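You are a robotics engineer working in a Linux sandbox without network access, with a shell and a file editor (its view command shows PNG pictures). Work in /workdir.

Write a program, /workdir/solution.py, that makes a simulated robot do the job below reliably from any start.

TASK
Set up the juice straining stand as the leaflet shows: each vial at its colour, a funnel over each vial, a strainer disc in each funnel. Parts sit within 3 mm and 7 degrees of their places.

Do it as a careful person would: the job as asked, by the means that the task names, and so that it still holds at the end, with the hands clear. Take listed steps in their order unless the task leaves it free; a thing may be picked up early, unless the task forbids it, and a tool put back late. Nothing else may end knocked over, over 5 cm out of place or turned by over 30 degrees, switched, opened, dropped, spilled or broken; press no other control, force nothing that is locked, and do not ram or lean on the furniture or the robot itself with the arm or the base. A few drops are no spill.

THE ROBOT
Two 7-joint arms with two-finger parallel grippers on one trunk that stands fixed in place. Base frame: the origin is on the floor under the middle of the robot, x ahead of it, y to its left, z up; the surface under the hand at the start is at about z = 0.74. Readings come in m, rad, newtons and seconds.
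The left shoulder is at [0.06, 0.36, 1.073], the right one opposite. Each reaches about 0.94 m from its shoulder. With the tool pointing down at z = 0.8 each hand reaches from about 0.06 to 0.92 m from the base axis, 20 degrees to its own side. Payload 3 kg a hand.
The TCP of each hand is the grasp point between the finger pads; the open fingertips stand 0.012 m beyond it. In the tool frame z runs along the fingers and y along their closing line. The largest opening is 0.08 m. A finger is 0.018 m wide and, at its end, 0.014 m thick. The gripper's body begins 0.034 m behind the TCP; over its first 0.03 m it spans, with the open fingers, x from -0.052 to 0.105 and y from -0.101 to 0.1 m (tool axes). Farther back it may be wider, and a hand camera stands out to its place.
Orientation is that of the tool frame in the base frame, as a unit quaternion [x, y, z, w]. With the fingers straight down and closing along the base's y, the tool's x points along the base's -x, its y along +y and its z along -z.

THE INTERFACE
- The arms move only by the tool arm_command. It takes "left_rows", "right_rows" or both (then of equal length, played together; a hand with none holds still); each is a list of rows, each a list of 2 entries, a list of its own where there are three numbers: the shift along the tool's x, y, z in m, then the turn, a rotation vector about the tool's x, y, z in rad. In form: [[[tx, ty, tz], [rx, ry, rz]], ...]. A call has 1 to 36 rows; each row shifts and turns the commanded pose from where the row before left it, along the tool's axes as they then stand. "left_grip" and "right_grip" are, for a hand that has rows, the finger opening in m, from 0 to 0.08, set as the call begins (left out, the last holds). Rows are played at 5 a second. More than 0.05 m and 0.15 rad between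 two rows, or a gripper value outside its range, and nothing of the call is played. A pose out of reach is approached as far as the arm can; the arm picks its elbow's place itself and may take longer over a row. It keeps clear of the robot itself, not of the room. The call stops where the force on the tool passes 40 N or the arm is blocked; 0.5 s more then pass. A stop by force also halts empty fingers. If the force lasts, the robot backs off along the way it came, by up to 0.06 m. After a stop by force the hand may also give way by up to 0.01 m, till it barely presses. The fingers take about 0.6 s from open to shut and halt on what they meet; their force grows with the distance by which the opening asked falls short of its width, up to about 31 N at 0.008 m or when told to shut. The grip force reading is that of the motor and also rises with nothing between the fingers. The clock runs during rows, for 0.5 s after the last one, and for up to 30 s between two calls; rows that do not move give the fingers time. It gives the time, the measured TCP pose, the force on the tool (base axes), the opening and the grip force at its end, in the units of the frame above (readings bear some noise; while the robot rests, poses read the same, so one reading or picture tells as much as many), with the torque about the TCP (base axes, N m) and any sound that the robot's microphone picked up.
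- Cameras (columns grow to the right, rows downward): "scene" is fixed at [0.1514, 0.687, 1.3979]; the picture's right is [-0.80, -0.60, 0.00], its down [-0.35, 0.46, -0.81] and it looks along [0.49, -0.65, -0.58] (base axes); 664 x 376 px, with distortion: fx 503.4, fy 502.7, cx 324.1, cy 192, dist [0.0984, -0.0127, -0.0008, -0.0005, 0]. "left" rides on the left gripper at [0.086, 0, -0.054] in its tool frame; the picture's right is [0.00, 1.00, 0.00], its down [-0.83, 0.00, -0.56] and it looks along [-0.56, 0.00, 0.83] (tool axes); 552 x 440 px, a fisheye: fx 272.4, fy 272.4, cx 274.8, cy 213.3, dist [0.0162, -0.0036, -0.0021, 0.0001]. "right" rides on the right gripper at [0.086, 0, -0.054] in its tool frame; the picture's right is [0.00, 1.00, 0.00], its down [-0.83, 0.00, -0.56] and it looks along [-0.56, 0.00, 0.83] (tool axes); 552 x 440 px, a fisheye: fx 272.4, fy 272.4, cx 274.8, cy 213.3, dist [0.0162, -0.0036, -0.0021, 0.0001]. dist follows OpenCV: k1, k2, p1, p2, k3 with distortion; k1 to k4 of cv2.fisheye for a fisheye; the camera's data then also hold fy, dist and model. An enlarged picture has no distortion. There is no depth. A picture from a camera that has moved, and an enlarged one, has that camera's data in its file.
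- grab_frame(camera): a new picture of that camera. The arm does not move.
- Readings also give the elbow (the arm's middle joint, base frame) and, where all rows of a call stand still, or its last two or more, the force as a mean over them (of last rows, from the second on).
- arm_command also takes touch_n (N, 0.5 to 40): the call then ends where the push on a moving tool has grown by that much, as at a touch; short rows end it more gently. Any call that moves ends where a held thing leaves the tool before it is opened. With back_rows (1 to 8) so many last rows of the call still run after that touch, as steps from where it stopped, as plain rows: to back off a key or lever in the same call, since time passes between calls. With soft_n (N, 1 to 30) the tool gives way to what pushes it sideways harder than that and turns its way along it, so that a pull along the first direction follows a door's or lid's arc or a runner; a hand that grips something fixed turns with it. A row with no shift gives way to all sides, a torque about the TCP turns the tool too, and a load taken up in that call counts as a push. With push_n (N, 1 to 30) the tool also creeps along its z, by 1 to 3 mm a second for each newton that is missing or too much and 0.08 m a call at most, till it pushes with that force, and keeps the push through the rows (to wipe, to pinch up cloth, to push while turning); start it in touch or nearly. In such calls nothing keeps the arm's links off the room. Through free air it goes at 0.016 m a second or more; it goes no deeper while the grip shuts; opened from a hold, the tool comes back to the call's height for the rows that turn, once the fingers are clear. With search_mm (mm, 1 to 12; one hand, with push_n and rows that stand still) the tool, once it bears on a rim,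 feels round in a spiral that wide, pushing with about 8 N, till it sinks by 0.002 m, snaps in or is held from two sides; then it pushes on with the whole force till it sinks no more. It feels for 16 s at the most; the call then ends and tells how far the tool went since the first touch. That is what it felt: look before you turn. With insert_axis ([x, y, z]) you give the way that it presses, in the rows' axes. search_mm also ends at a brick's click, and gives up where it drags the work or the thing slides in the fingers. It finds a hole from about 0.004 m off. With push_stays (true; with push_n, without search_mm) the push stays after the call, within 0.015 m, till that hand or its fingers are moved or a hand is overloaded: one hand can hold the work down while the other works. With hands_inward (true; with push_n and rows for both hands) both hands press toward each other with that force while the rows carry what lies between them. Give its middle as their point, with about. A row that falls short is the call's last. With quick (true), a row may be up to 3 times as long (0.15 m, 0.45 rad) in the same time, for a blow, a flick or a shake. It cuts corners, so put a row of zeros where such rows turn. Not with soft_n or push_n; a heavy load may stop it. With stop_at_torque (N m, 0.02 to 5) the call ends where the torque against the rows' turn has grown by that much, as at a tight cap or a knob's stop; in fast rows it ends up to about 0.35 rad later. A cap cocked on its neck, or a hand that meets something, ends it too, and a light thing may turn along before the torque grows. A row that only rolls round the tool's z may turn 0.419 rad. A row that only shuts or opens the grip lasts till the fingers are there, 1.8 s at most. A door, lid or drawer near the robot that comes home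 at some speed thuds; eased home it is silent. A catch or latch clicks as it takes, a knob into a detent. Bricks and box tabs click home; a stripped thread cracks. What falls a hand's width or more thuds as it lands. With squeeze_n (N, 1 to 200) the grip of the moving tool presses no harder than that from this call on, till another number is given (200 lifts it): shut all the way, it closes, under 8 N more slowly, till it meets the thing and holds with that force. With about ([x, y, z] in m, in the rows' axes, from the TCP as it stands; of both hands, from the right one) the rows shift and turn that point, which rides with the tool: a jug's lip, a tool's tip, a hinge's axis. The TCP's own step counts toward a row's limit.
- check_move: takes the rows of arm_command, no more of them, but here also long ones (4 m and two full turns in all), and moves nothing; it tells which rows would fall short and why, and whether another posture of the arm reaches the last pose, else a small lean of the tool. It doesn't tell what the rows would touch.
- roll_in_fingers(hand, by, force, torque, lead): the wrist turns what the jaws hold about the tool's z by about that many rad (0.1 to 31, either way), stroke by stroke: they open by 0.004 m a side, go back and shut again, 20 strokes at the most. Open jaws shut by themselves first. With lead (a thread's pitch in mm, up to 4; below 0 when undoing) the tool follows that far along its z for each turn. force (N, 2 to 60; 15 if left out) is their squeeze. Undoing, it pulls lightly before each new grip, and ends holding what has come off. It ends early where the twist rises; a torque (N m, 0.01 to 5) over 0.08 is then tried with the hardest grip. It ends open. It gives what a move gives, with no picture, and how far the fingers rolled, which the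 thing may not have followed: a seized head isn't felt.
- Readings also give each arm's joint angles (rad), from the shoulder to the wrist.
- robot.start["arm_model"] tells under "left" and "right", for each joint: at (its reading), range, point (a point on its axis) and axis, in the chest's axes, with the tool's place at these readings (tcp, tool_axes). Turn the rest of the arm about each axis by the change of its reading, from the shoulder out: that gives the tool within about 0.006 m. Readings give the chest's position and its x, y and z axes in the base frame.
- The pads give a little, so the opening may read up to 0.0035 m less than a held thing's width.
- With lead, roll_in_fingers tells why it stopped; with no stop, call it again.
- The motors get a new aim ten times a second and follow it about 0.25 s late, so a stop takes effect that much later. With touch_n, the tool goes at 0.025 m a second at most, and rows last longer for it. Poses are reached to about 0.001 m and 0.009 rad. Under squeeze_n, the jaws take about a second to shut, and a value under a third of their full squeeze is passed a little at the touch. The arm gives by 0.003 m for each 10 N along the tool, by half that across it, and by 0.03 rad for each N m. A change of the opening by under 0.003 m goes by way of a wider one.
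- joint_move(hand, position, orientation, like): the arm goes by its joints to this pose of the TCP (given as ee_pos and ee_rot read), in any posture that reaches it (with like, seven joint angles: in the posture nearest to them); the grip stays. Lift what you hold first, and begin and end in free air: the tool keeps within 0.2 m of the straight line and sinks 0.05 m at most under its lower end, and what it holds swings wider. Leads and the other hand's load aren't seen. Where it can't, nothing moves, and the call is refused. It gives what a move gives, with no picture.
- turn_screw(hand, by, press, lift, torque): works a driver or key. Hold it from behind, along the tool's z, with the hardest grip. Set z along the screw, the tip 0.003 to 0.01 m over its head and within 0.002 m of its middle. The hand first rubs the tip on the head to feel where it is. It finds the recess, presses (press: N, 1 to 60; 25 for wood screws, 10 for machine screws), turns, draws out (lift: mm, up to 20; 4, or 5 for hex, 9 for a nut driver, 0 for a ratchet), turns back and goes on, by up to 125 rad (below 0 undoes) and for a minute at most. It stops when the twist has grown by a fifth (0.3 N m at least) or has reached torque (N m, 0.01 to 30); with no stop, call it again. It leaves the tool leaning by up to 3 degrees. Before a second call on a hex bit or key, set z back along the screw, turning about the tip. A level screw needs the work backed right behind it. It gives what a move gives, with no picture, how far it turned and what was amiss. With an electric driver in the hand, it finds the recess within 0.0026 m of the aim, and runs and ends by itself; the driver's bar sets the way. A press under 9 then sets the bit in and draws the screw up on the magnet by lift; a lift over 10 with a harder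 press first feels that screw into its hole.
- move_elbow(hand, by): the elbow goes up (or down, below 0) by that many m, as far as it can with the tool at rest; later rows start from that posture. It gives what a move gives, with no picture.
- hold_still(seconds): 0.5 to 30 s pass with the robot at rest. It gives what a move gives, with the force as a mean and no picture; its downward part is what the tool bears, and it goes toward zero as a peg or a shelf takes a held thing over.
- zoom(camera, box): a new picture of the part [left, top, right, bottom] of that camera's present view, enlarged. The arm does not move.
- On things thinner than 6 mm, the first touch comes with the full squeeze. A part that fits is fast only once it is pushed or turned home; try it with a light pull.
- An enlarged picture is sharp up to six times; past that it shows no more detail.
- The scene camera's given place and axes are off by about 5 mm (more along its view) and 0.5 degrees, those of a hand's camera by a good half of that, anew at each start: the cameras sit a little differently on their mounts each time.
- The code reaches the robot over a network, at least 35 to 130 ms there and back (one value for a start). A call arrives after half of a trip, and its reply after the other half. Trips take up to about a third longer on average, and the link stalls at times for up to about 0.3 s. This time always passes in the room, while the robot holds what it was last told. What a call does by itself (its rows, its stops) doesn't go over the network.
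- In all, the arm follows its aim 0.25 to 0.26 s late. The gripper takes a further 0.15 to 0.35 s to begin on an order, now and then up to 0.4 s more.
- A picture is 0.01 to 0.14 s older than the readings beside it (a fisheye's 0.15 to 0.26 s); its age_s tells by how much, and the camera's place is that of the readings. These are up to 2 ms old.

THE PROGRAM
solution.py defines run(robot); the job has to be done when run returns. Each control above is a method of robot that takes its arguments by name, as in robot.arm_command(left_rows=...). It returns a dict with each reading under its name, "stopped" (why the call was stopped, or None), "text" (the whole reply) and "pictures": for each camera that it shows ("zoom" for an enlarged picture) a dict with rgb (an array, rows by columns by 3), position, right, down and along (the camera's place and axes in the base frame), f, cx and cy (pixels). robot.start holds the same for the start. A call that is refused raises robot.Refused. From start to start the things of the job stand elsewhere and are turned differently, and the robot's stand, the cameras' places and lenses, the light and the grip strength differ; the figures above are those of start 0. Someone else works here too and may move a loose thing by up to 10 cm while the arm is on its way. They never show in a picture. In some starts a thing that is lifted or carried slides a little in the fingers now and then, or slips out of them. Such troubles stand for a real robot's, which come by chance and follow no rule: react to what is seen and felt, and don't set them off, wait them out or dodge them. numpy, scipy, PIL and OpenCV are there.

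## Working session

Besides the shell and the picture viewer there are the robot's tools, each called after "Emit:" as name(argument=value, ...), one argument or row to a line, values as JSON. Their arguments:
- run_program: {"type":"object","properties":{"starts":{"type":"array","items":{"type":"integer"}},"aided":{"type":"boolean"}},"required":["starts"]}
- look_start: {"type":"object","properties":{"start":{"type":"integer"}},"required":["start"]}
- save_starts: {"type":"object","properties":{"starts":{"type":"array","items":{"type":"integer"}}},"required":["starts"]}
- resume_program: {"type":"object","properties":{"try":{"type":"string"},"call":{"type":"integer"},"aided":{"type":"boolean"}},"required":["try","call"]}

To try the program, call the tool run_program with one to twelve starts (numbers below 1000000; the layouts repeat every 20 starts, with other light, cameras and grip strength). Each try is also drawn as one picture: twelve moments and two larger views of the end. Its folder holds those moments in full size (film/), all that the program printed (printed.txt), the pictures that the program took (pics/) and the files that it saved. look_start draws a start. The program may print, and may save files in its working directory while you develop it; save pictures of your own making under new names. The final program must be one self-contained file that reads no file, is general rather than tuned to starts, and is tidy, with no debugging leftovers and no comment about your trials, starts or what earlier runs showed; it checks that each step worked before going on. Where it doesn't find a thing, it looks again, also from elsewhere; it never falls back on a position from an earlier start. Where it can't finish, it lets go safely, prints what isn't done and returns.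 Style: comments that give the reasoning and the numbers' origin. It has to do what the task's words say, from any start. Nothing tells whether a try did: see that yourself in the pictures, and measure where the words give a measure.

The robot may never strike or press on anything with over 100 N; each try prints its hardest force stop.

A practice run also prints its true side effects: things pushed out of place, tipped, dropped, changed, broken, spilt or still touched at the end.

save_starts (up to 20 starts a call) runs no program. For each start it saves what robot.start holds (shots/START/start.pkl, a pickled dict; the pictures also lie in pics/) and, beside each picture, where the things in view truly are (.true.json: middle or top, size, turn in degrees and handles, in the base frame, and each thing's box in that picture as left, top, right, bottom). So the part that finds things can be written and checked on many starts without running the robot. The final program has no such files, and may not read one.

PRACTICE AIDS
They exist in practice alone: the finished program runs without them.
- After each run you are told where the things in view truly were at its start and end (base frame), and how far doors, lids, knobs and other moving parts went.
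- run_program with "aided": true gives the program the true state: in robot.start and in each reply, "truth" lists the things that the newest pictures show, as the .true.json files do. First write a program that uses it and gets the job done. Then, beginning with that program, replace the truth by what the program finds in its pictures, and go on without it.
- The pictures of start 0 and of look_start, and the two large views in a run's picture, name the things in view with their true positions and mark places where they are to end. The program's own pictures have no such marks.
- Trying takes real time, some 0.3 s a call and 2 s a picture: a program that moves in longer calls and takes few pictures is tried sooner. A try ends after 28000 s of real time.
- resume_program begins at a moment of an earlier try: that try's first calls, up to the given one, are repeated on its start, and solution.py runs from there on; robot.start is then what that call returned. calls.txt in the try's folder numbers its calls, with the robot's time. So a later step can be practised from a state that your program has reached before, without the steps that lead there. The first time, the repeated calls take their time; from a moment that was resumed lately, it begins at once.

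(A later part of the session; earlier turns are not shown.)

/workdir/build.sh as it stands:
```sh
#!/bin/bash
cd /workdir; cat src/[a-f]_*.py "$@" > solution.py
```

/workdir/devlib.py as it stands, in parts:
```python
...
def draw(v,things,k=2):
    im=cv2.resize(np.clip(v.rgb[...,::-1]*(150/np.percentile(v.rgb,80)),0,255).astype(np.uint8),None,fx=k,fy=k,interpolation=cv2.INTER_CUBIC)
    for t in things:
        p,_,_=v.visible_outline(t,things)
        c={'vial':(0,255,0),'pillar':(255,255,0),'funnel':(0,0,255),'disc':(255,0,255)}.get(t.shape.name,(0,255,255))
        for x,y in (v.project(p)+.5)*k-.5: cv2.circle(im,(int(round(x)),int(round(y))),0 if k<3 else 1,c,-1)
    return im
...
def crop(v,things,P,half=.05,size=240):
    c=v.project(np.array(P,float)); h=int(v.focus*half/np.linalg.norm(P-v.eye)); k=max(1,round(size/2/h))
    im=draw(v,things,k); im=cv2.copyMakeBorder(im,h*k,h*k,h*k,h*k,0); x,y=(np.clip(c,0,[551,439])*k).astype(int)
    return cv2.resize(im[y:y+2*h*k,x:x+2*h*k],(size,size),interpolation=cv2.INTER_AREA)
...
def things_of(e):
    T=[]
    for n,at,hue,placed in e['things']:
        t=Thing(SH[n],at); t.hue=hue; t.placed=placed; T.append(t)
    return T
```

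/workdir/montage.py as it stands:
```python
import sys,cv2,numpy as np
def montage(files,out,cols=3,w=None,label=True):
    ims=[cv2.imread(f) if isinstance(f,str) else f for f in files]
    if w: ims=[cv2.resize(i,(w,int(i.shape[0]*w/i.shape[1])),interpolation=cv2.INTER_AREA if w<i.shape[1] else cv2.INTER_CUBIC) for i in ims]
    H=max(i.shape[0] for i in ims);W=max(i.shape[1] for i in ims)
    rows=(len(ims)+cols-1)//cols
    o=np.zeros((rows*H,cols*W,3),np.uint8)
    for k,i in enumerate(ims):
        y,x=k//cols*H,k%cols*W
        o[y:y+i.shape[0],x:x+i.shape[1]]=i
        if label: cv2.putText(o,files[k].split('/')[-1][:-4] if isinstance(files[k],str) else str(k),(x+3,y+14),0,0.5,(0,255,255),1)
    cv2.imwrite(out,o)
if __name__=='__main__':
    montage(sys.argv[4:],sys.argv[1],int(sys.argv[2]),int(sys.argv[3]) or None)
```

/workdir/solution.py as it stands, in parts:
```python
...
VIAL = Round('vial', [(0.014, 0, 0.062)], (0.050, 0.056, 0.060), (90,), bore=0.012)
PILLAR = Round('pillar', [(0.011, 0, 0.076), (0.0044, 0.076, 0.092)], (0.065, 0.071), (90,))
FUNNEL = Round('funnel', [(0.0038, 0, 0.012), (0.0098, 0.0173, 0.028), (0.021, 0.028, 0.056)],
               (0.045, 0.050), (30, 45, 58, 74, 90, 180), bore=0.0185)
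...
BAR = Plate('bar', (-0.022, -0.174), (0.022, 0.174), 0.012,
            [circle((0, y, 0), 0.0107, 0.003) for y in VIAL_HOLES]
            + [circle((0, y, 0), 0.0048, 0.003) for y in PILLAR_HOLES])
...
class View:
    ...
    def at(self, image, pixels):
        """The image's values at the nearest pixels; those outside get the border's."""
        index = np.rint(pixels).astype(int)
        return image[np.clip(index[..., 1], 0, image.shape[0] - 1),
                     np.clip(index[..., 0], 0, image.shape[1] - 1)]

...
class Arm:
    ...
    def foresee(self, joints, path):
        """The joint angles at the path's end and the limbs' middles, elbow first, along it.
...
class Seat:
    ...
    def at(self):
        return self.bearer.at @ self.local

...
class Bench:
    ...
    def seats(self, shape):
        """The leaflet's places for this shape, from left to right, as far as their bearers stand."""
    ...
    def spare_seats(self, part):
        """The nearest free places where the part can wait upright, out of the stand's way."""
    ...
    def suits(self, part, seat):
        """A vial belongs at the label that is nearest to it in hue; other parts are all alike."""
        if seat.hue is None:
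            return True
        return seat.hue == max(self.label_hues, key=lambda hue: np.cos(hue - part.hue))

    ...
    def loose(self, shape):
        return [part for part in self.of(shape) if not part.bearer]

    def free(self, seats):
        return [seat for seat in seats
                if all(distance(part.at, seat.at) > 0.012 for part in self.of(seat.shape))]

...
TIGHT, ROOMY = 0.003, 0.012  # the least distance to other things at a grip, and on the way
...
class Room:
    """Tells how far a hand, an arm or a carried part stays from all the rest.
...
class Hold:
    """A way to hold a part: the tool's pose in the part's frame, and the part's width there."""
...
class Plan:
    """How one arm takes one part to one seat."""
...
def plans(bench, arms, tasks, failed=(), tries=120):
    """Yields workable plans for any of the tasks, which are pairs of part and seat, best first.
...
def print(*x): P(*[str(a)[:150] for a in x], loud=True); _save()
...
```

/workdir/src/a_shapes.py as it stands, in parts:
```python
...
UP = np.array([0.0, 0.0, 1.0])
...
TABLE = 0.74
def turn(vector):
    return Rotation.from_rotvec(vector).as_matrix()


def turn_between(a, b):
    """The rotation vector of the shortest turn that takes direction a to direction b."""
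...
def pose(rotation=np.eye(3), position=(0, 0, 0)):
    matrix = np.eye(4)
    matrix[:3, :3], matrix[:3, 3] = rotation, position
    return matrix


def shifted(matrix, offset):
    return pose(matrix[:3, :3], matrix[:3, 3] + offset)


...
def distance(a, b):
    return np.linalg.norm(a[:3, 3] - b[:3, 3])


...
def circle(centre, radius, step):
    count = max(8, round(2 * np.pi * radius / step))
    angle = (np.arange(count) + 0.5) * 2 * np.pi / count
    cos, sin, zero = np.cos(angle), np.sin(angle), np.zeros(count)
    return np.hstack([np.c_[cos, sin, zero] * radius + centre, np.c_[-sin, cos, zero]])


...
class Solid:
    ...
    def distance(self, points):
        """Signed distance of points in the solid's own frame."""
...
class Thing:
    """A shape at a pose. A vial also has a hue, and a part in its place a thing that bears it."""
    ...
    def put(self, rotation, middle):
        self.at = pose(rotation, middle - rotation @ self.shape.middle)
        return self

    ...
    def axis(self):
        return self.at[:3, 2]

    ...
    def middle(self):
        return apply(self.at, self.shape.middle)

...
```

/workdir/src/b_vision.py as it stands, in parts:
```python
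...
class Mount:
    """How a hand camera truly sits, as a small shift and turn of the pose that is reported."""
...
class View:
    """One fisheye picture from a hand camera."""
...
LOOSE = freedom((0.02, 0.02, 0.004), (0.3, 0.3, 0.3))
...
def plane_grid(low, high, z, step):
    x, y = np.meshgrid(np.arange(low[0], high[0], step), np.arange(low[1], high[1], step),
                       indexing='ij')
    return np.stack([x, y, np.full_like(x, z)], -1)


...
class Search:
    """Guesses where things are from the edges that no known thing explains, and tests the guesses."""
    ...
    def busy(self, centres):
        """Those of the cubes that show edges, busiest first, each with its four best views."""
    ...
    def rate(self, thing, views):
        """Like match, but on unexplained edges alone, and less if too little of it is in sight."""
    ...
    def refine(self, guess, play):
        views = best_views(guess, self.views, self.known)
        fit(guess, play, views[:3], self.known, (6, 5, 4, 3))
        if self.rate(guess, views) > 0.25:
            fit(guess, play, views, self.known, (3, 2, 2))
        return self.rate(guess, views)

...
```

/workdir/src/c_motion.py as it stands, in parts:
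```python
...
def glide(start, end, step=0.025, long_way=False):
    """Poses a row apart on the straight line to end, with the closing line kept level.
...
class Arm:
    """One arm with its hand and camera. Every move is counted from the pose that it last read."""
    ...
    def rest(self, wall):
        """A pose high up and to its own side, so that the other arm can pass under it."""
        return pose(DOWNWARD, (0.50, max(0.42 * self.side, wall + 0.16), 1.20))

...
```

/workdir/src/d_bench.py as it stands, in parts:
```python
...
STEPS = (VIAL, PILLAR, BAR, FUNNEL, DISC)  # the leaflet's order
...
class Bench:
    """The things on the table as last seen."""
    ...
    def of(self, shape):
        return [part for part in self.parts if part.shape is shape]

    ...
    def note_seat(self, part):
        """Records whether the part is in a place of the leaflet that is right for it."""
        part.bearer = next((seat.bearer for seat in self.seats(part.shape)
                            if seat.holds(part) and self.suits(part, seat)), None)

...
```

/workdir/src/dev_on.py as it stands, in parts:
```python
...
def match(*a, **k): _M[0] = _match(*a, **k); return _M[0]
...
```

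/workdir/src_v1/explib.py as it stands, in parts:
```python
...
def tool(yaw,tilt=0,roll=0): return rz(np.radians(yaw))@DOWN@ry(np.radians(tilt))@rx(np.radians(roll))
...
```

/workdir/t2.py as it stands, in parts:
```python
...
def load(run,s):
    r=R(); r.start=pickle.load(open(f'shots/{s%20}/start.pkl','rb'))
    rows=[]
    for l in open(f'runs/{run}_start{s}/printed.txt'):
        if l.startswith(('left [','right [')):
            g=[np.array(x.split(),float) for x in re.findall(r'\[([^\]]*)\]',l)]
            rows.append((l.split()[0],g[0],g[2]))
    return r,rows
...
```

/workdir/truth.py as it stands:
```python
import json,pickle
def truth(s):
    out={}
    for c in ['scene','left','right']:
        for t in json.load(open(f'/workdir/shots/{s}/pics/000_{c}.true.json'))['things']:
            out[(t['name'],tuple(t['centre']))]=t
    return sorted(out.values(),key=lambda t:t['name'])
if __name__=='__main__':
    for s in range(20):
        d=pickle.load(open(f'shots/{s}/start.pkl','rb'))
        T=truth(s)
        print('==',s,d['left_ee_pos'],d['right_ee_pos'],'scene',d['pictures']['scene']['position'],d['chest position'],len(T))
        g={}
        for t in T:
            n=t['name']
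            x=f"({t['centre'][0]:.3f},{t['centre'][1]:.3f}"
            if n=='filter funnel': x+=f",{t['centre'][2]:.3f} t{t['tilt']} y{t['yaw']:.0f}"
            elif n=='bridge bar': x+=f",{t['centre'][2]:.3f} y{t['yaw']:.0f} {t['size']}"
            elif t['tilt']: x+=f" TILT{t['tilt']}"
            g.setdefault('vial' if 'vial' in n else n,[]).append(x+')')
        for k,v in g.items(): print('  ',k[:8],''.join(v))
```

```bash
cd /workdir; export OMP_NUM_THREADS=1 OPENBLAS_NUM_THREADS=1; ./build.sh; cat >> devlib.py <<'E'
def raw_log(d): return pickle.load(open(f'/workdir/runs/{d}/log.pkl','rb'))
def bench_of(e):
    B=Bench(); B.label_hues=e['hues']
    for t in things_of(e):
        if t.shape.name in('base','rack','leaflet'): setattr(B,t.shape.name,t)
        else: B.parts.append(t)
    for sh in STEPS:
        for p in B.of(sh):
            if p.placed: B.note_seat(p)
    return B
def arms_of(e,s):
    class R: start=pickle.load(open(f'/workdir/shots/{s%20}/start.pkl','rb'))
    A=[]
    for n,T,q in e['arms']:
        a=Arm(R,n); a.tool,a.joints=T,q; A.append(a)
    return A
def yt(T): return f'{np.degrees(np.arctan2(-T[0,1],T[1,1])):.0f}/{np.degrees(np.arctan2(T[2,0],-T[2,2])):.0f}'
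def th(t): return f'{t.shape.name} {t.middle.round(3)} lean {np.degrees(t.lean):.0f} hd {np.degrees(np.arctan2(t.axis[1],t.axis[0])):.0f}'
def view_of(e):
    m=Mount(); m.error=e['mount']; return View(e['pic'],m,e['opening'])
def topdown(B,extra=(),k=1500,c=None,half=.3):
    c=B.base.middle if c is None else c; n=int(2*half*k); im=np.full((n,n,3),255,np.uint8)
    for t in list(B.things)+list(extra):
        P=t.cloud if hasattr(t,'cloud') else t; col={'vial':(0,160,0),'pillar':(160,160,0),'funnel':(0,0,255),'disc':(255,0,255)}.get(t.shape.name if hasattr(t,'cloud') else '',(120,120,120) if hasattr(t,'cloud') else (255,0,0))
        for x,y,z in P: cv2.circle(im,(int((half-(y-c[1]))*k),int((half-(x-c[0]))*k)),1,col,-1)
    return im
E
grep -h "centre" runs/013_start4[269]/dbg.txt | cut -c1-140 | head -40; tail -22 runs/013_start42/dbg.txt | cut -c1-200;  grep -n "no plan" runs/013_start53/dbg.txt | head -4
```

```text
 136.6   centre sc 0.67 sh 0.70 part-seat (0.2 0.2 0.0) in base (0.2 -55.8 -13.0) moved (-0.7 -0.7 1.1) base [0.5591 0.0997 0.761 ]
 173.2   centre sc 0.70 sh 0.65 part-seat (0.3 -0.9 0.0) in base (0.3 55.1 -13.0) moved (-0.3 0.6 1.3) base [0.5593 0.0996 0.761 ]
 209.5   centre sc 0.70 sh 0.70 part-seat (0.2 -0.3 0.0) in base (0.2 111.7 -13.0) moved (-0.1 0.4 0.2) base [0.5591 0.0994 0.761 ]
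 247.8   centre sc 0.58 sh 0.65 part-seat (0.4 -0.7 0.0) in base (0.4 -112.7 -13.0) moved (-0.4 0.4 0.7) base [0.5597 0.0999 0.761 ]
 331.7   centre sc 0.64 sh 0.69 part-seat (0.2 -0.1 0.0) in base (0.2 -0.1 -13.0) moved (0.0 0.1 0.7) base [0.5586 0.1    0.761 ]
 450.6   centre sc 0.76 sh 0.72 part-seat (0.3 0.4 0.0) in base (0.3 158.4 -13.0) moved (-0.2 -0.7 0.1) base [0.5586 0.0991 0.761 ]
 488.6   centre sc 0.74 sh 0.65 part-seat (0.9 0.2 0.0) in base (0.9 -157.8 -13.0) moved (-0.7 -0.3 0.4) base [0.5588 0.0998 0.761 ]
 526.5   centre sc 0.79 sh 0.41 part-seat (1.0 0.2 0.0) in base (1.0 0.2 75.0) moved (0.0 -0.2 1.0) base [0.5586 0.0996 0.761 ]
 196.6   centre sc 0.68 sh 0.71 part-seat (0.3 0.7 -0.0) in base (0.3 112.7 -13.0) moved (-0.6 -0.7 0.6) base [0.5578 0.0494 0.761 ]
 266.4   centre sc 0.87 sh 0.67 part-seat (-0.2 0.8 -0.0) in base (-0.2 56.8 -13.0) moved (0.0 -0.8 0.9) base [0.5584 0.0501 0.761 ]
 307.2   centre sc 0.73 sh 0.71 part-seat (-0.3 0.3 0.0) in base (-0.3 0.3 -13.0) moved (0.5 -0.4 0.9) base [0.5583 0.05   0.761 ]
 344.1   centre sc 0.81 sh 0.63 part-seat (0.6 -0.5 -0.0) in base (0.6 -56.5 -13.0) moved (-0.2 1.1 -0.1) base [0.5578 0.0501 0.761 ]
 473.5   centre sc 0.71 sh 0.72 part-seat (-1.0 0.8 0.0) in base (-1.0 -157.2 -13.0) moved (1.0 -0.7 0.5) base [0.5587 0.0505 0.761 ]
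 523.7   centre sc 0.75 sh 0.67 part-seat (0.5 0.0 0.0) in base (0.5 158.0 -13.0) moved (-1.0 -0.1 0.6) base [0.559  0.0498 0.761 ]
 622.9   centre sc 0.72 sh 0.39 part-seat (0.2 0.9 -0.0) in base (0.4 112.7 47.0) moved (0.2 -0.7 -0.1) base [0.5599 0.0508 0.761 ]
 750.5   centre sc 0.67 sh 0.86 part-seat (-0.1 -0.8 0.0) in base (-0.5 55.1 47.0) moved (0.3 1.3 1.0) base [0.5592 0.05   0.761 ]
 788.7   centre sc 0.64 sh 0.88 part-seat (0.3 1.2 0.0) in base (0.1 0.8 47.0) moved (-0.3 -1.1 0.8) base [0.5594 0.0507 0.761 ]
 831.4   centre sc 0.74 sh 0.95 part-seat (-0.5 -0.6 0.0) in base (-0.8 -56.7 47.0) moved (0.8 -0.1 0.4) base [0.5594 0.0507 0.761 ]
 195.1   centre sc 0.72 sh 0.69 part-seat (-0.5 0.6 0.0) in base (-0.6 56.6 -13.0) moved (1.1 -0.8 1.0) base [0.6078 0.0495 0.761 ]
 296.1   centre sc 0.64 sh 0.69 part-seat (0.0 -1.3 -0.0) in base (0.0 -113.3 -13.0) moved (0.0 1.1 1.2) base [0.6074 0.0498 0.761 ]
 366.5   centre sc 0.59 sh 0.70 part-seat (0.9 1.2 -0.0) in base (0.9 1.2 -13.0) moved (-1.3 -0.9 -0.2) base [0.6077 0.0494 0.761 ]
 557.4   centre sc 0.65 sh 0.74 part-seat (-0.1 -1.0 0.0) in base (-0.1 -159.0 -13.0) moved (0.1 0.8 0.5) base [0.609 0.05  0.761]
 476.4   held view 51 sc 0.78 slip (-0.8 0.3 -0.2) [-0.3 -0.7  0. ] w 0.0215
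 479.0   feel 4 (-0.8 -0.3 -0.8) 4mr F [0.7, 0.1, -1.2] w 0.0215 
 484.7   feel 3 (0.5 -0.5 4.4) 3mr F [0.6, 0.1, -0.8] w 0.0215 stopped in row 14 (left hand):
 488.6   centre sc 0.74 sh 0.65 part-seat (0.9 0.2 0.0) in base (0.9 -157.8 -13.0) moved (-0.7 -0.3 0.4) base [0.5588 0.0998 0.761 ]
 491.6 placed pillar (-0.5 -0.5 0.0) view 53
 491.6 plan bar [0.436 0.133 0.752] lean 0 hd 88 left gap 6 93/0>-90/-0 to [0.559 0.1   0.836] draw (0.0 0.0 0.0) 2s
 507.4   feel 6 (0.4 -0.7 -0.7) 1mr F [0.6, -0.2, -0.2] w 0.0566 
 512.8   held view 55 sc 0.79 slip (-0.8 0.3 0.3) [-0.1 -0.1  0.1] w 0.0439
 515.3   feel 4 (0.6 -0.5 -0.4) 6mr F [0.1, -0.5, -1.9] w 0.0439 
 522.6   feel 3 (1.0 -0.1 3.9) 4mr F [-0.4, 0.4, -2.6] w 0.0439 stopped in row 16 (left hand):
 526.5   centre sc 0.79 sh 0.41 part-seat (1.0 0.2 0.0) in base (1.0 0.2 75.0) moved (0.0 -0.2 1.0) base [0.5586 0.0996 0.761 ]
 529.4 placed bar (0.4 0.0 0.0) view 57
 529.4 Taking stock: the left arm finds no way to its rest.
 534.1 Taking stock: the left arm finds no way to its rest.
 538.1 Taking stock: the left arm finds no way to its rest.
 540.4 Taking stock: the left arm finds no way to its rest.
 542.6 Taking stock: the left arm finds no way to its rest.
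 544.9 Stopped: the left arm finds no way to its rest.
 544.9 Stopped: the left arm finds no way to its rest.
 544.9 Not done: 5 x funnel.
 544.9 Not done: 5 x disc.
 544.9 end real 991
27: 121.4 no plan for ['bar [0.77  0.161 0.752] lean 0 hd 66'] 1s
104: 579.8 no plan for ['bar [0.77  0.161 0.752] lean 0 hd 74'] 0s
105: 579.8 no plan for ['bar [0.77  0.161 0.752] lean 0 hd 74'] 1s
110: 604.9 no plan for ['bar [0.771 0.161 0.752] lean 0 hd 75'] 0s
```

```bash
cd /workdir; export OMP_NUM_THREADS=1 OPENBLAS_NUM_THREADS=1; cat > t17.py <<'E'
from devlib import *
import solution as S, collections
def why(B,A,tasks,tries=120,show=1):
    C=collections.Counter(); w=Plan.works; r=Room.route; ad=Room.admits; wo=Plan.way_out; ca=Hold.carry; st={}
    def admits(self,arm,j,p):
        x=ad(self,arm,j,p)
        if x is None: st['adm']='ik' if not arm.foresee(j,p) else 'limb'
        return x
    def route(self,*a,**k):
        st['adm']='geo'; x=r(self,*a,**k)
        if not x: st.setdefault('f',[]).append(('carry ' if len(a)>5 else 'approach ')+st['adm'])
        return x
    def works(self,room):
        st.clear(); x=w(self,room)
        C['ok' if x else 'down' if self.gap<=TIGHT else 'way_out' if self.draw is None else self.arm.name+' '+str(sorted(set(st.get('f',['adm '+st.get('adm','')]))))]+=1
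        return x
    Plan.works,Room.route,Room.admits=works,route,admits
    t=time.time(); P=list(islice(plans(B,A,tasks,tries=tries),show))
    Plan.works,Room.route,Room.admits=w,r,ad
    print('  ',dict(C),f'{time.time()-t:.0f}s',[f'{p.arm.name} {yt(p.pick)}>{yt(p.path[-1])} gap {p.gap*1e3:.0f} {p.seat.at[:3,3]}' for p in P])
    return P
if __name__=='__main__':
  ims=[]
  for s,sh in ((53,BAR),(41,VIAL),(46,FUNNEL),(49,PILLAR),(43,VIAL),(54,VIAL),(38,VIAL)):
    e=raw_log(f'013_start{s}')[-1]; B=bench_of(e); A=arms_of(e,s); ims.append(topdown(B,k=700))
    for p in B.loose(sh):
        print(s,th(p),'base',B.base.middle,[a.tool[:3,3] for a in A])
        why(B,A,[(p,x) for x in B.free(B.seats(sh)) if B.suits(p,x)]); why(B,A,[(p,x) for x in B.spare_seats(p)])
  montage([i[...,::-1] for i in ims],'view/a.png',4,420)
E
python t17.py
```

```text
53 bar [0.771 0.161 0.752] lean 0 hd 77 base [0.659 0.049 0.761] [array([ 0.606, -0.205,  0.926]), array([ 0.501, -0.42 ,  1.2  ])]
   {} 0s []
   {} 1s []
41 vial [0.519 0.106 0.754] lean 89 hd -81 base [ 0.409 -0.     0.761] [array([0.357, 0.013, 0.925]), array([ 0.498, -0.42 ,  1.2  ])]
   {} 0s []
   {} 1s []
46 funnel [ 0.608 -0.15   0.758] lean 58 hd -106 base [0.559 0.05  0.761] [array([0.498, 0.418, 1.201]), array([ 0.558, -0.064,  0.94 ])]
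   {} 0s []
   {} 0s []
49 pillar [0.506 0.141 0.751] lean 90 hd -76 base [0.608 0.05  0.761] [array([ 0.553, -0.205,  0.926]), array([ 0.5  , -0.422,  1.2  ])]
   {} 0s []
   {} 0s []
43 vial [ 0.68  -0.022  0.754] lean 89 hd -159 base [ 0.608 -0.     0.761] [array([0.609, 0.055, 0.941]), array([ 0.5  , -0.423,  1.2  ])]
   {} 0s []
   {} 1s []
43 vial [0.613 0.138 0.775] lean 90 hd -85 base [ 0.608 -0.     0.761] [array([0.609, 0.055, 0.941]), array([ 0.5  , -0.423,  1.2  ])]
   {} 0s []
   {} 1s []
54 vial [0.613 0.246 0.771] lean 0 hd -110 base [0.509 0.101 0.761] [array([0.514, 0.048, 0.832]), array([ 0.498, -0.374,  1.202])]
   {'ok': 1} 0s ['left -135/0>-135/-0 gap 12 [0.509 0.157 0.748]']
   {'ok': 1} 2s ['left -135/0>-135/-0 gap 12 [0.649 0.16  0.74 ]']
54 vial [0.493 0.388 0.771] lean 0 hd 43 base [0.509 0.101 0.761] [array([0.514, 0.048, 0.832]), array([ 0.498, -0.374,  1.202])]
   {'ok': 1} 1s ['left -120/-0>-120/-0 gap 12 [0.509 0.213 0.748]']
   {'ok': 1} 4s ['left -120/-0>-120/-0 gap 12 [0.65 0.46 0.74]']
54 vial [0.879 0.546 0.758] lean 82 hd -98 base [0.509 0.101 0.761] [array([0.514, 0.048, 0.832]), array([ 0.498, -0.374,  1.202])]
   {} 0s []
   {} 3s []
54 vial [0.633 0.314 0.754] lean 90 hd -159 base [0.509 0.101 0.761] [array([0.514, 0.048, 0.832]), array([ 0.498, -0.374,  1.202])]
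   {} 0s []
   {} 1s []
38 vial [0.633 0.025 0.775] lean 91 hd -35 base [0.609 0.05  0.761] [array([ 0.49 , -0.045,  0.925]), array([ 0.499, -0.419,  1.201])]
   {} 0s []
   {} 1s []
38 vial [0.525 0.211 0.783] lean 179 hd 83 base [0.609 0.05  0.761] [array([ 0.49 , -0.045,  0.925]), array([ 0.499, -0.419,  1.201])]
   {} 0s []
   {} 0s []
38 vial [0.938 0.524 0.754] lean 90 hd 82 base [0.609 0.05  0.761] [array([ 0.49 , -0.045,  0.925]), array([ 0.499, -0.419,  1.201])]
   {} 0s []
   {} 2s []
```

View /workdir/view/a.png

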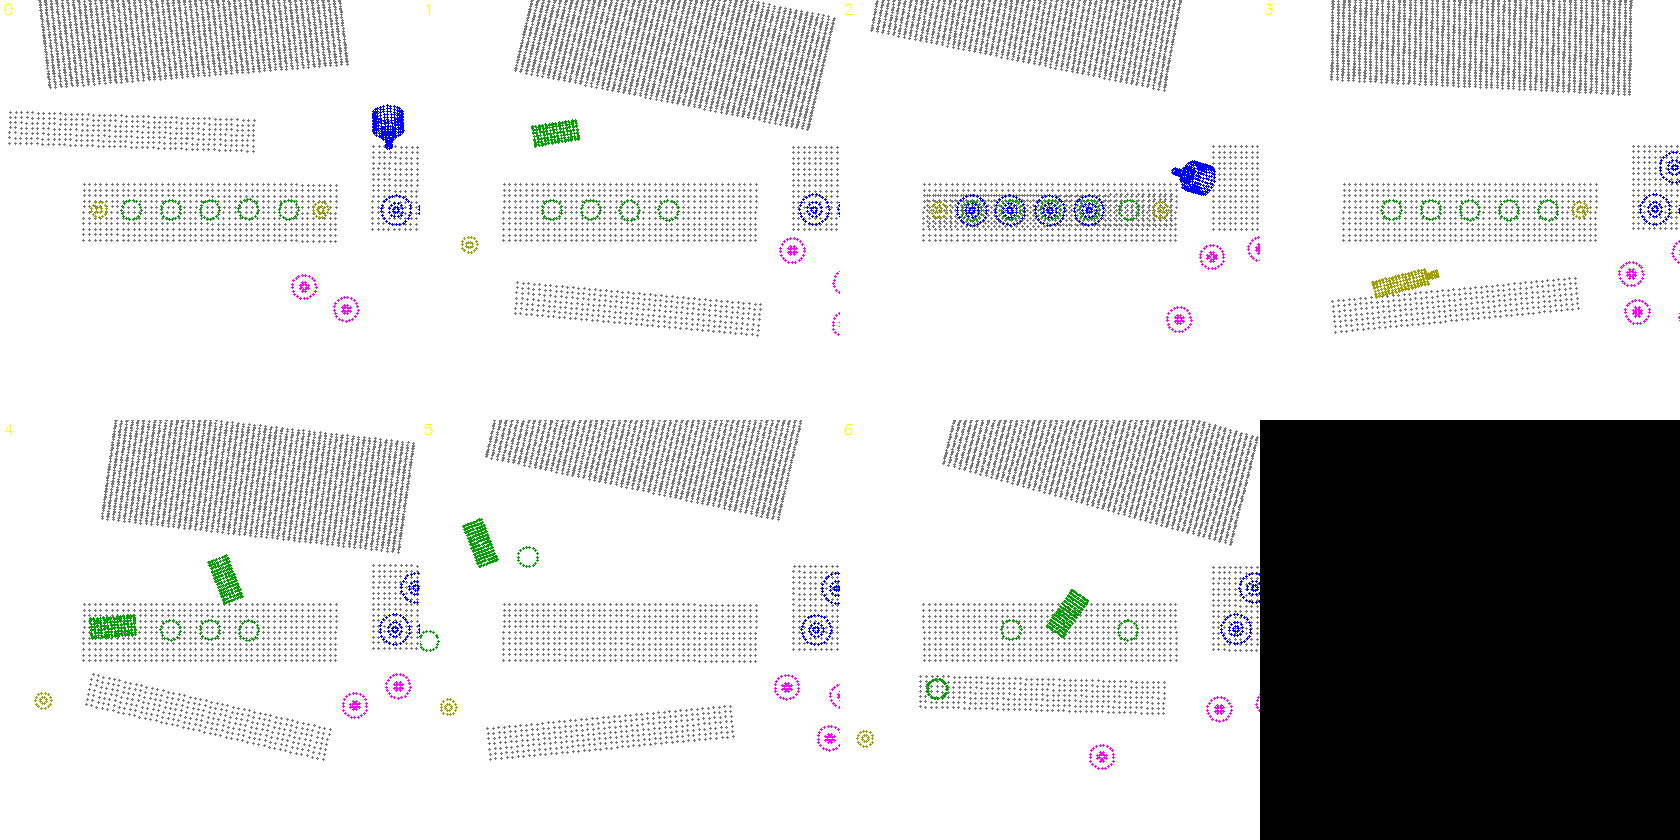

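```bash
cd /workdir; export OMP_NUM_THREADS=1 OPENBLAS_NUM_THREADS=1; grep -A14 "^ *385.\|^ *189\." runs/013_start38/dbg.txt runs/013_start54/dbg.txt -h | cut -c1-150 | grep -v refit; cat > t18.py <<'E'
from devlib import *
ims=[]
for s,P,idx in ((38,(.589,.049,.792),(40,41,42)),(38,(.525,.21,.783),(27,28,29)),(54,(.507,.087,.775),(26,27,28)),(54,(.405,.076,.754),(20,21,22)),(49,(.507,.141,.751),(43,44,45)),(43,(.681,-.023,.754),(34,35,36)),(43,(.613,.138,.775),(49,50,51)),(41,(.519,.106,.754),(25,26,27))):
    L=raw_log(f'013_start{s}')
    for i in idx: ims.append(crop(view_of(L[i]),[],np.array(P),.055,240)[...,::-1])
montage(ims,'view/a.png',6,240)
E
python t18.py
```

```text
 189.3 Taking stock: the fingers do not hold the vial.
 216.1 suspects (True,) 26s views [20, 21, 22] 
         vial [0.297 0.046 0.754] lean 91 hd -103 0.40 
         vial [ 0.685 -0.077  0.75 ] lean 90 hd 78 0.26
 254.0 identify vial [0.297 0.046 0.754] lean 91 hd -103 -> vial [0.333 0.051 0.757] lean 99 hd 180 0.28 [23, 24, 25] 10s
 254.0 suspects (False,) 28s views [20, 21, 22, 23, 24, 25] 
         vial [0.506 0.086 0.776] lean 74 hd -90 0.45 
         vial [ 0.481 -0.134  0.775] lean 150 hd -43 0.32 
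         vial [ 0.523 -0.132  0.774] lean 77 hd 162 0.24
 306.8 identify vial [0.506 0.086 0.776] lean 74 hd -90 -> vial [0.507 0.087 0.775] lean 74 hd -90 0.45 [26, 27, 28] 8s
 306.8 found; lack ['vial'] base [0.5084 0.1004 0.761 ] rack True leaflet True real 586
 337.6 suspects (True,) 9s views [20, 21, 22, 23, 24, 25, 26, 27, 28, 29, 30, 31, 32] 
```

View /workdir/view/a.png

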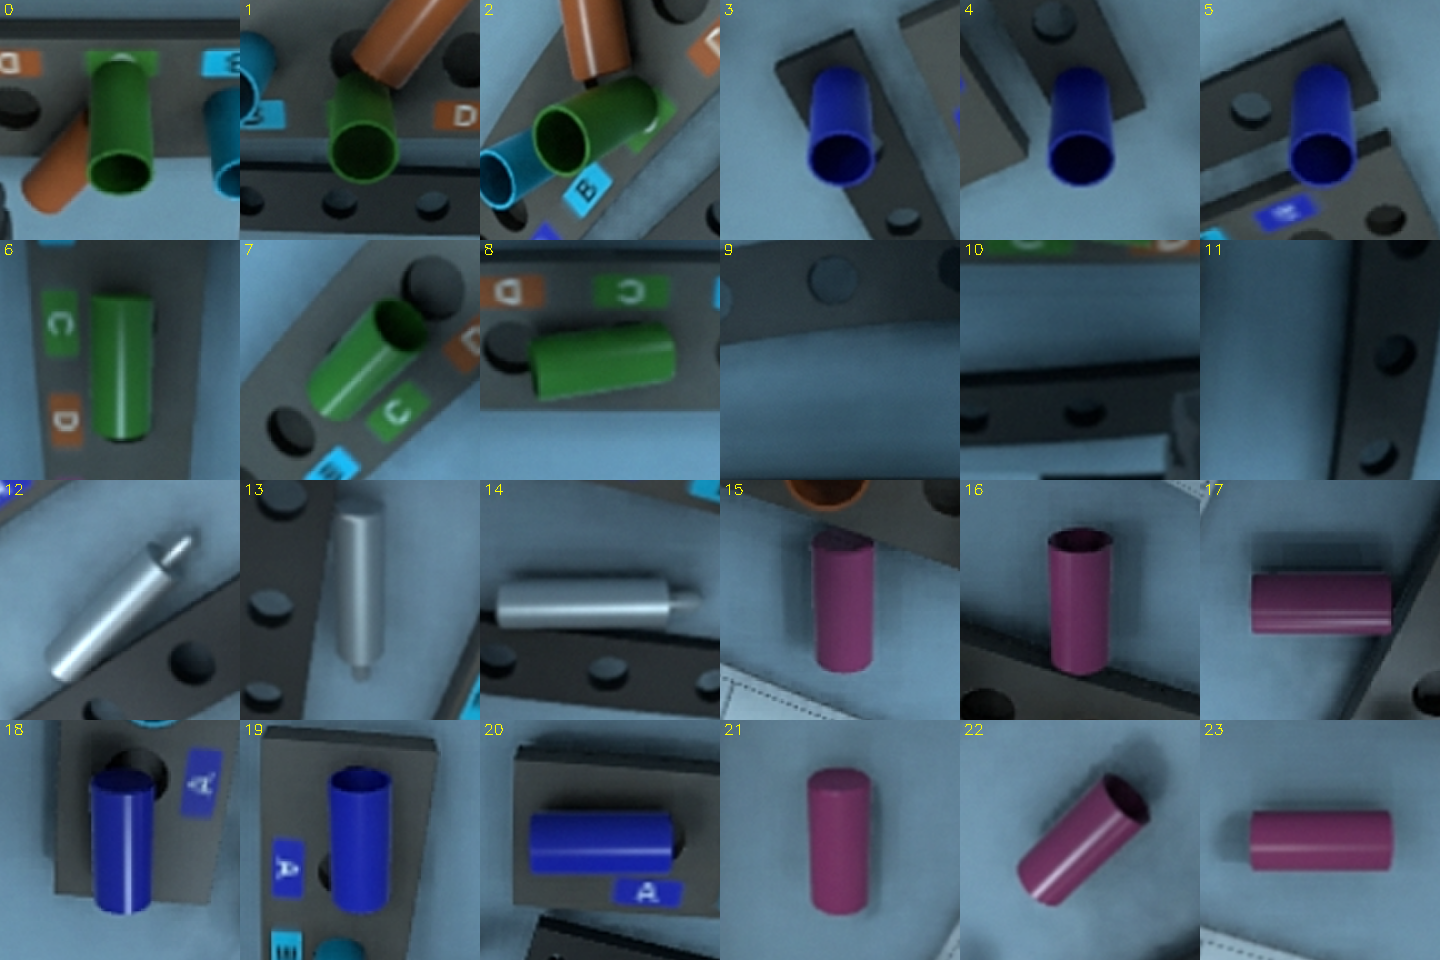

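```bash
cd /workdir; export OMP_NUM_THREADS=1 OPENBLAS_NUM_THREADS=1; sed -n '/DROP vial at \[0.615/,/^ *517/p' runs/013_start38/dbg.txt | cut -c1-150 | grep -v refit; cat > t19.py <<'E'
from t17 import *
e=raw_log('013_start42')[-1]; B=bench_of(e); A=arms_of(e,42); a=A[0]; print(a.tool[:3,3],yt(a.tool),a.joints,a.limits)
R=Room(B,B.things,.002); rest=a.rest(B.wall)
for T in (rest,shifted(rest,-.24*UP)):
  for lw in (False,True):
    h=max(a.tool[2,3],T[2,3]); x,y=(shifted(t,(h-t[2,3])*UP) for t in (a.tool,T)); p=glide(a.tool,x)+glide(x,y,long_way=lw); q=a.joints
    for i,t in enumerate(p):
        f=a.foresee(q,[t])
        if not f: print('fail',i,len(p),t[:3,3],yt(t),q); break
        q=f[0]
    else: print('ok',q)
E
python t19.py
```

```text
 382.2 DROP vial at [0.615 0.047 0.812]
 384.8 Taking stock: the fingers do not hold the vial.
 403.2 suspects (True,) 30s views [40, 41, 42] 
         vial [0.817 0.086 0.753] lean 89 hd 76 0.39 
         vial [0.804 0.033 0.758] lean 89 hd 76 0.28 
         vial [ 0.419 -0.038  0.77 ] lean 1 hd 114 0.25 
         vial [0.809 0.054 0.759] lean 95 hd 70 0.24
 434.0 identify vial [0.817 0.086 0.753] lean 89 hd 76 -> vial [0.83  0.039 0.781] lean 88 hd 165 0.33 [43, 44, 45] 8s
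 434.0 suspects (False,) 51s views [40, 41, 42, 43, 44, 45] 
         vial [0.866 0.178 0.758] lean 91 hd -14 0.27 
         vial [0.834 0.121 0.766] lean 125 hd -106 0.24
 434.0 found; lack ['vial'] base [0.6093 0.0495 0.7611] rack True leaflet True real 856
 486.8 suspects (True,) 13s views [40, 41, 42, 43, 44, 45, 46, 47, 48, 49] 
         vial [0.932 0.144 0.757] lean 96 hd 75 0.72 
         vial [0.978 0.149 0.753] lean 95 hd 166 0.45 
         vial [0.904 0.174 0.774] lean 12 hd 141 0.45
 516.7 identify vial [0.932 0.144 0.757] lean 96 hd 75 -> vial [0.932 0.144 0.757] lean 96 hd 75 0.00 [50, 51] 0s
 527.2 suspects (False,) 49s views [40, 41, 42, 43, 44, 45, 46, 47, 48, 49, 50, 51, 52, 53] 
         vial [ 0.67  -0.175  0.773] lean 120 hd -29 0.43 
         vial [ 0.624 -0.175  0.799] lean 133 hd 84 0.39 
         vial [ 0.603 -0.171  0.777] lean 135 hd -115 0.36 
         vial [ 0.673 -0.152  0.798] lean 134 hd -117 0.34
 586.7 identify vial [ 0.67  -0.175  0.773] lean 120 hd -29 -> vial [ 0.67  -0.175  0.773] lean 120 hd -29 0.00 [54, 55, 56] 5s
 611.2 identify vial [ 0.624 -0.175  0.799] lean 133 hd 84 -> vial [ 0.624 -0.175  0.799] lean 133 hd 84 0.00 [57, 58, 59] 6s
 611.2 found; lack ['vial'] base [0.6091 0.0496 0.7611] rack True leaflet True real 1109
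 624.8   refused right [ 0.5  -0.42  1.2 ] -0/0
 728.8 suspects (True,) 15s views [40, 41, 42, 43, 44, 45, 46, 47, 48, 49, 50, 51, 52, 53, 54, 55, 56, 57, 58, 59, 60, 61, 62, 63, 64, 65, 66, 67] 
         vial [ 0.915 -0.16   0.758] lean 92 hd -15 0.56 
         vial [0.945 0.497 0.756] lean 100 hd -97 0.56
 766.9 identify vial [ 0.915 -0.16   0.758] lean 92 hd -15 -> vial [ 0.915 -0.16   0.758] lean 92 hd -15 0.00 [68, 69] 0s
 796.9 identify vial [0.945 0.497 0.756] lean 100 hd -97 -> vial [0.938 0.524 0.752] lean 90 hd 82 0.51 [70, 71, 72] 4s
 796.9 admit vial [0.938 0.524 0.754] lean 90 hd 82 True hue 45 
 796.9 found; lack [] base [0.6091 0.0496 0.7611] rack True leaflet True real 1332
 796.9 no plan for ['vial [0.633 0.024 0.775] lean 91 hd -35', 'vial [0.525 0.21  0.783] lean 179 hd 102'] 0s
 796.9 no plan for ['vial [0.633 0.024 0.775] lean 91 hd -35', 'vial [0.525 0.21  0.783] lean 179 hd 102'] 0s
 796.9 no plan for ['vial [0.633 0.024 0.775] lean 91 hd -35'] 1s
 796.9 no plan for ['vial [0.525 0.21  0.783] lean 179 hd 102'] 0s
 796.9 no plan for ['vial [0.938 0.524 0.754] lean 90 hd 82'] 2s
 796.9 Taking stock: there is no way to get a vial to its place.
 828.2 found; lack [] base [0.6092 0.0496 0.7611] rack True leaflet True real 1358
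 828.2 no plan for ['vial [0.633 0.025 0.775] lean 91 hd -35', 'vial [0.525 0.211 0.783] lean 179 hd 76'] 0s
 828.2 no plan for ['vial [0.633 0.025 0.775] lean 91 hd -35', 'vial [0.525 0.211 0.783] lean 179 hd 76'] 0s
 828.2 no plan for ['vial [0.633 0.025 0.775] lean 91 hd -35'] 1s
 828.2 no plan for ['vial [0.525 0.211 0.783] lean 179 hd 76'] 0s
 828.2 no plan for ['vial [0.938 0.524 0.754] lean 90 hd 82'] 2s
 828.2 Taking stock: there is no way to get a vial to its place.
 856.8 found; lack [] base [0.6094 0.0496 0.7611] rack True leaflet True real 1391
 856.8 no plan for ['vial [0.633 0.025 0.775] lean 91 hd -35', 'vial [0.525 0.211 0.783] lean 179 hd 83'] 0s
 856.8 no plan for ['vial [0.633 0.025 0.775] lean 91 hd -35', 'vial [0.525 0.211 0.783] lean 179 hd 83'] 0s
 856.8 no plan for ['vial [0.633 0.025 0.775] lean 91 hd -35'] 1s
 856.8 no plan for ['vial [0.525 0.211 0.783] lean 179 hd 83'] 0s
 856.8 no plan for ['vial [0.938 0.524 0.754] lean 90 hd 82'] 2s
 856.8 Taking stock: there is no way to get a vial to its place.
 884.0 found; lack [] base [0.6094 0.0496 0.7611] rack True leaflet True real 1420
 884.0 no plan for ['vial [0.633 0.025 0.775] lean 91 hd -35', 'vial [0.525 0.211 0.783] lean 179 hd 85'] 0s
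 884.0 no plan for ['vial [0.633 0.025 0.775] lean 91 hd -35', 'vial [0.525 0.211 0.783] lean 179 hd 85'] 0s
 884.0 no plan for ['vial [0.633 0.025 0.775] lean 91 hd -35'] 1s
 884.0 no plan for ['vial [0.525 0.211 0.783] lean 179 hd 85'] 0s
 884.0 no plan for ['vial [0.938 0.524 0.754] lean 90 hd 82'] 1s
 884.0 Stopped: there is no way to get a vial to its place.
 902.5 Not done: 3 x vial.
 902.5 Not done: 2 x pillar.
 902.5 Not done: 1 x bar.
 902.5 Not done: 5 x funnel.
 902.5 Not done: 5 x disc.
 902.5 end real 1437
[0.559 0.098 0.882] 90/0 [-0.674  0.848  1.232  2.093 -0.993  0.995 -3.606] [[-2.862 -1.728 -2.862  0.105 -2.862 -0.576 -3.648]
 [ 2.862  1.728  2.862  3.037  2.862  3.124  2.077]]
fail 0 27 [0.559 0.098 0.907] 90/0 [-0.674  0.848  1.232  2.093 -0.993  0.995 -3.606]
fail 0 47 [0.559 0.098 0.907] 90/0 [-0.674  0.848  1.232  2.093 -0.993  0.995 -3.606]
fail 0 18 [0.559 0.098 0.902] 90/0 [-0.674  0.848  1.232  2.093 -0.993  0.995 -3.606]
fail 0 38 [0.559 0.098 0.902] 90/0 [-0.674  0.848  1.232  2.093 -0.993  0.995 -3.606]
```

```bash
cd /workdir; export OMP_NUM_THREADS=1 OPENBLAS_NUM_THREADS=1; cat > t20.py <<'E'
from devlib import *
L=raw_log('013_start38'); V=[view_of(L[i]) for i in (40,41,42)]; B=bench_of(L[43]); S=Search(V,B.things)
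t=Thing(VIAL,pose(position=(.589,.049,.761))); print('rate',S.rate(t,V),S.refine(t,LOOSE),th(t),match(t,V,B.things))
low,high=B.area
centres=np.vstack([plane_grid(low,high,z,.03).reshape(-1,3) for z in TABLE+.03*np.arange(.5,6)])
gaps=np.min([x.distance(centres) for x in B.things],0); C=S.busy(centres[gaps<.04]); print(len(C),[(i,c) for i,(c,_) in enumerate(C) if np.abs(c-t.middle).max()<.016])
print([c.round(2).tolist() for c,_ in C[:100:8]])
ims=[]
for v in V: ims+=[draw(v,B.things+[t],1),(np.abs(v.coarse)*S.masks[v]*255).astype(np.uint8)[...,None].repeat(3,2)]
L=raw_log('013_start54'); V=[view_of(L[i]) for i in (26,27,28)]; B=bench_of(L[29]); S=Search(V,B.things)
t=Thing(VIAL).put(turn(turn_between(UP,np.array([0,-.96,.276]))),np.array([.507,.087,.775])); print(S.refine(t,LOOSE),th(t),match(t,V,B.things))
for v in V[:2]: ims.append(crop(v,B.things+[t],t.middle,.06,440))
montage([cv2.resize(i,(552,440)) for i in ims],'view/a.png',4,450)
E
python t20.py
```

```text
rate 0.14352578548877773 0.14717208469340776 vial [0.59  0.048 0.793] lean 1 hd 153 (np.float64(0.6522956229843699), np.float64(1.0))
272 []
[[0.44, 0.34, 0.84], [0.65, -0.17, 0.76], [0.41, -0.02, 0.76], [0.62, 0.07, 0.76], [0.56, -0.29, 0.76], [0.62, 0.01, 0.76], [0.59, -0.32, 0.76], [0.44, -0.02, 0.78], [0.53, -0.32, 0.76], [0.59, -0.08, 0.84], [0.47, 0.34, 0.76], [0.53, -0.23, 0.78], [0.65, -0.2, 0.82]]
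0.4495658827173702 vial [0.507 0.087 0.775] lean 74 hd -90 (np.float64(0.6541851670842416), np.float64(1.0))
```

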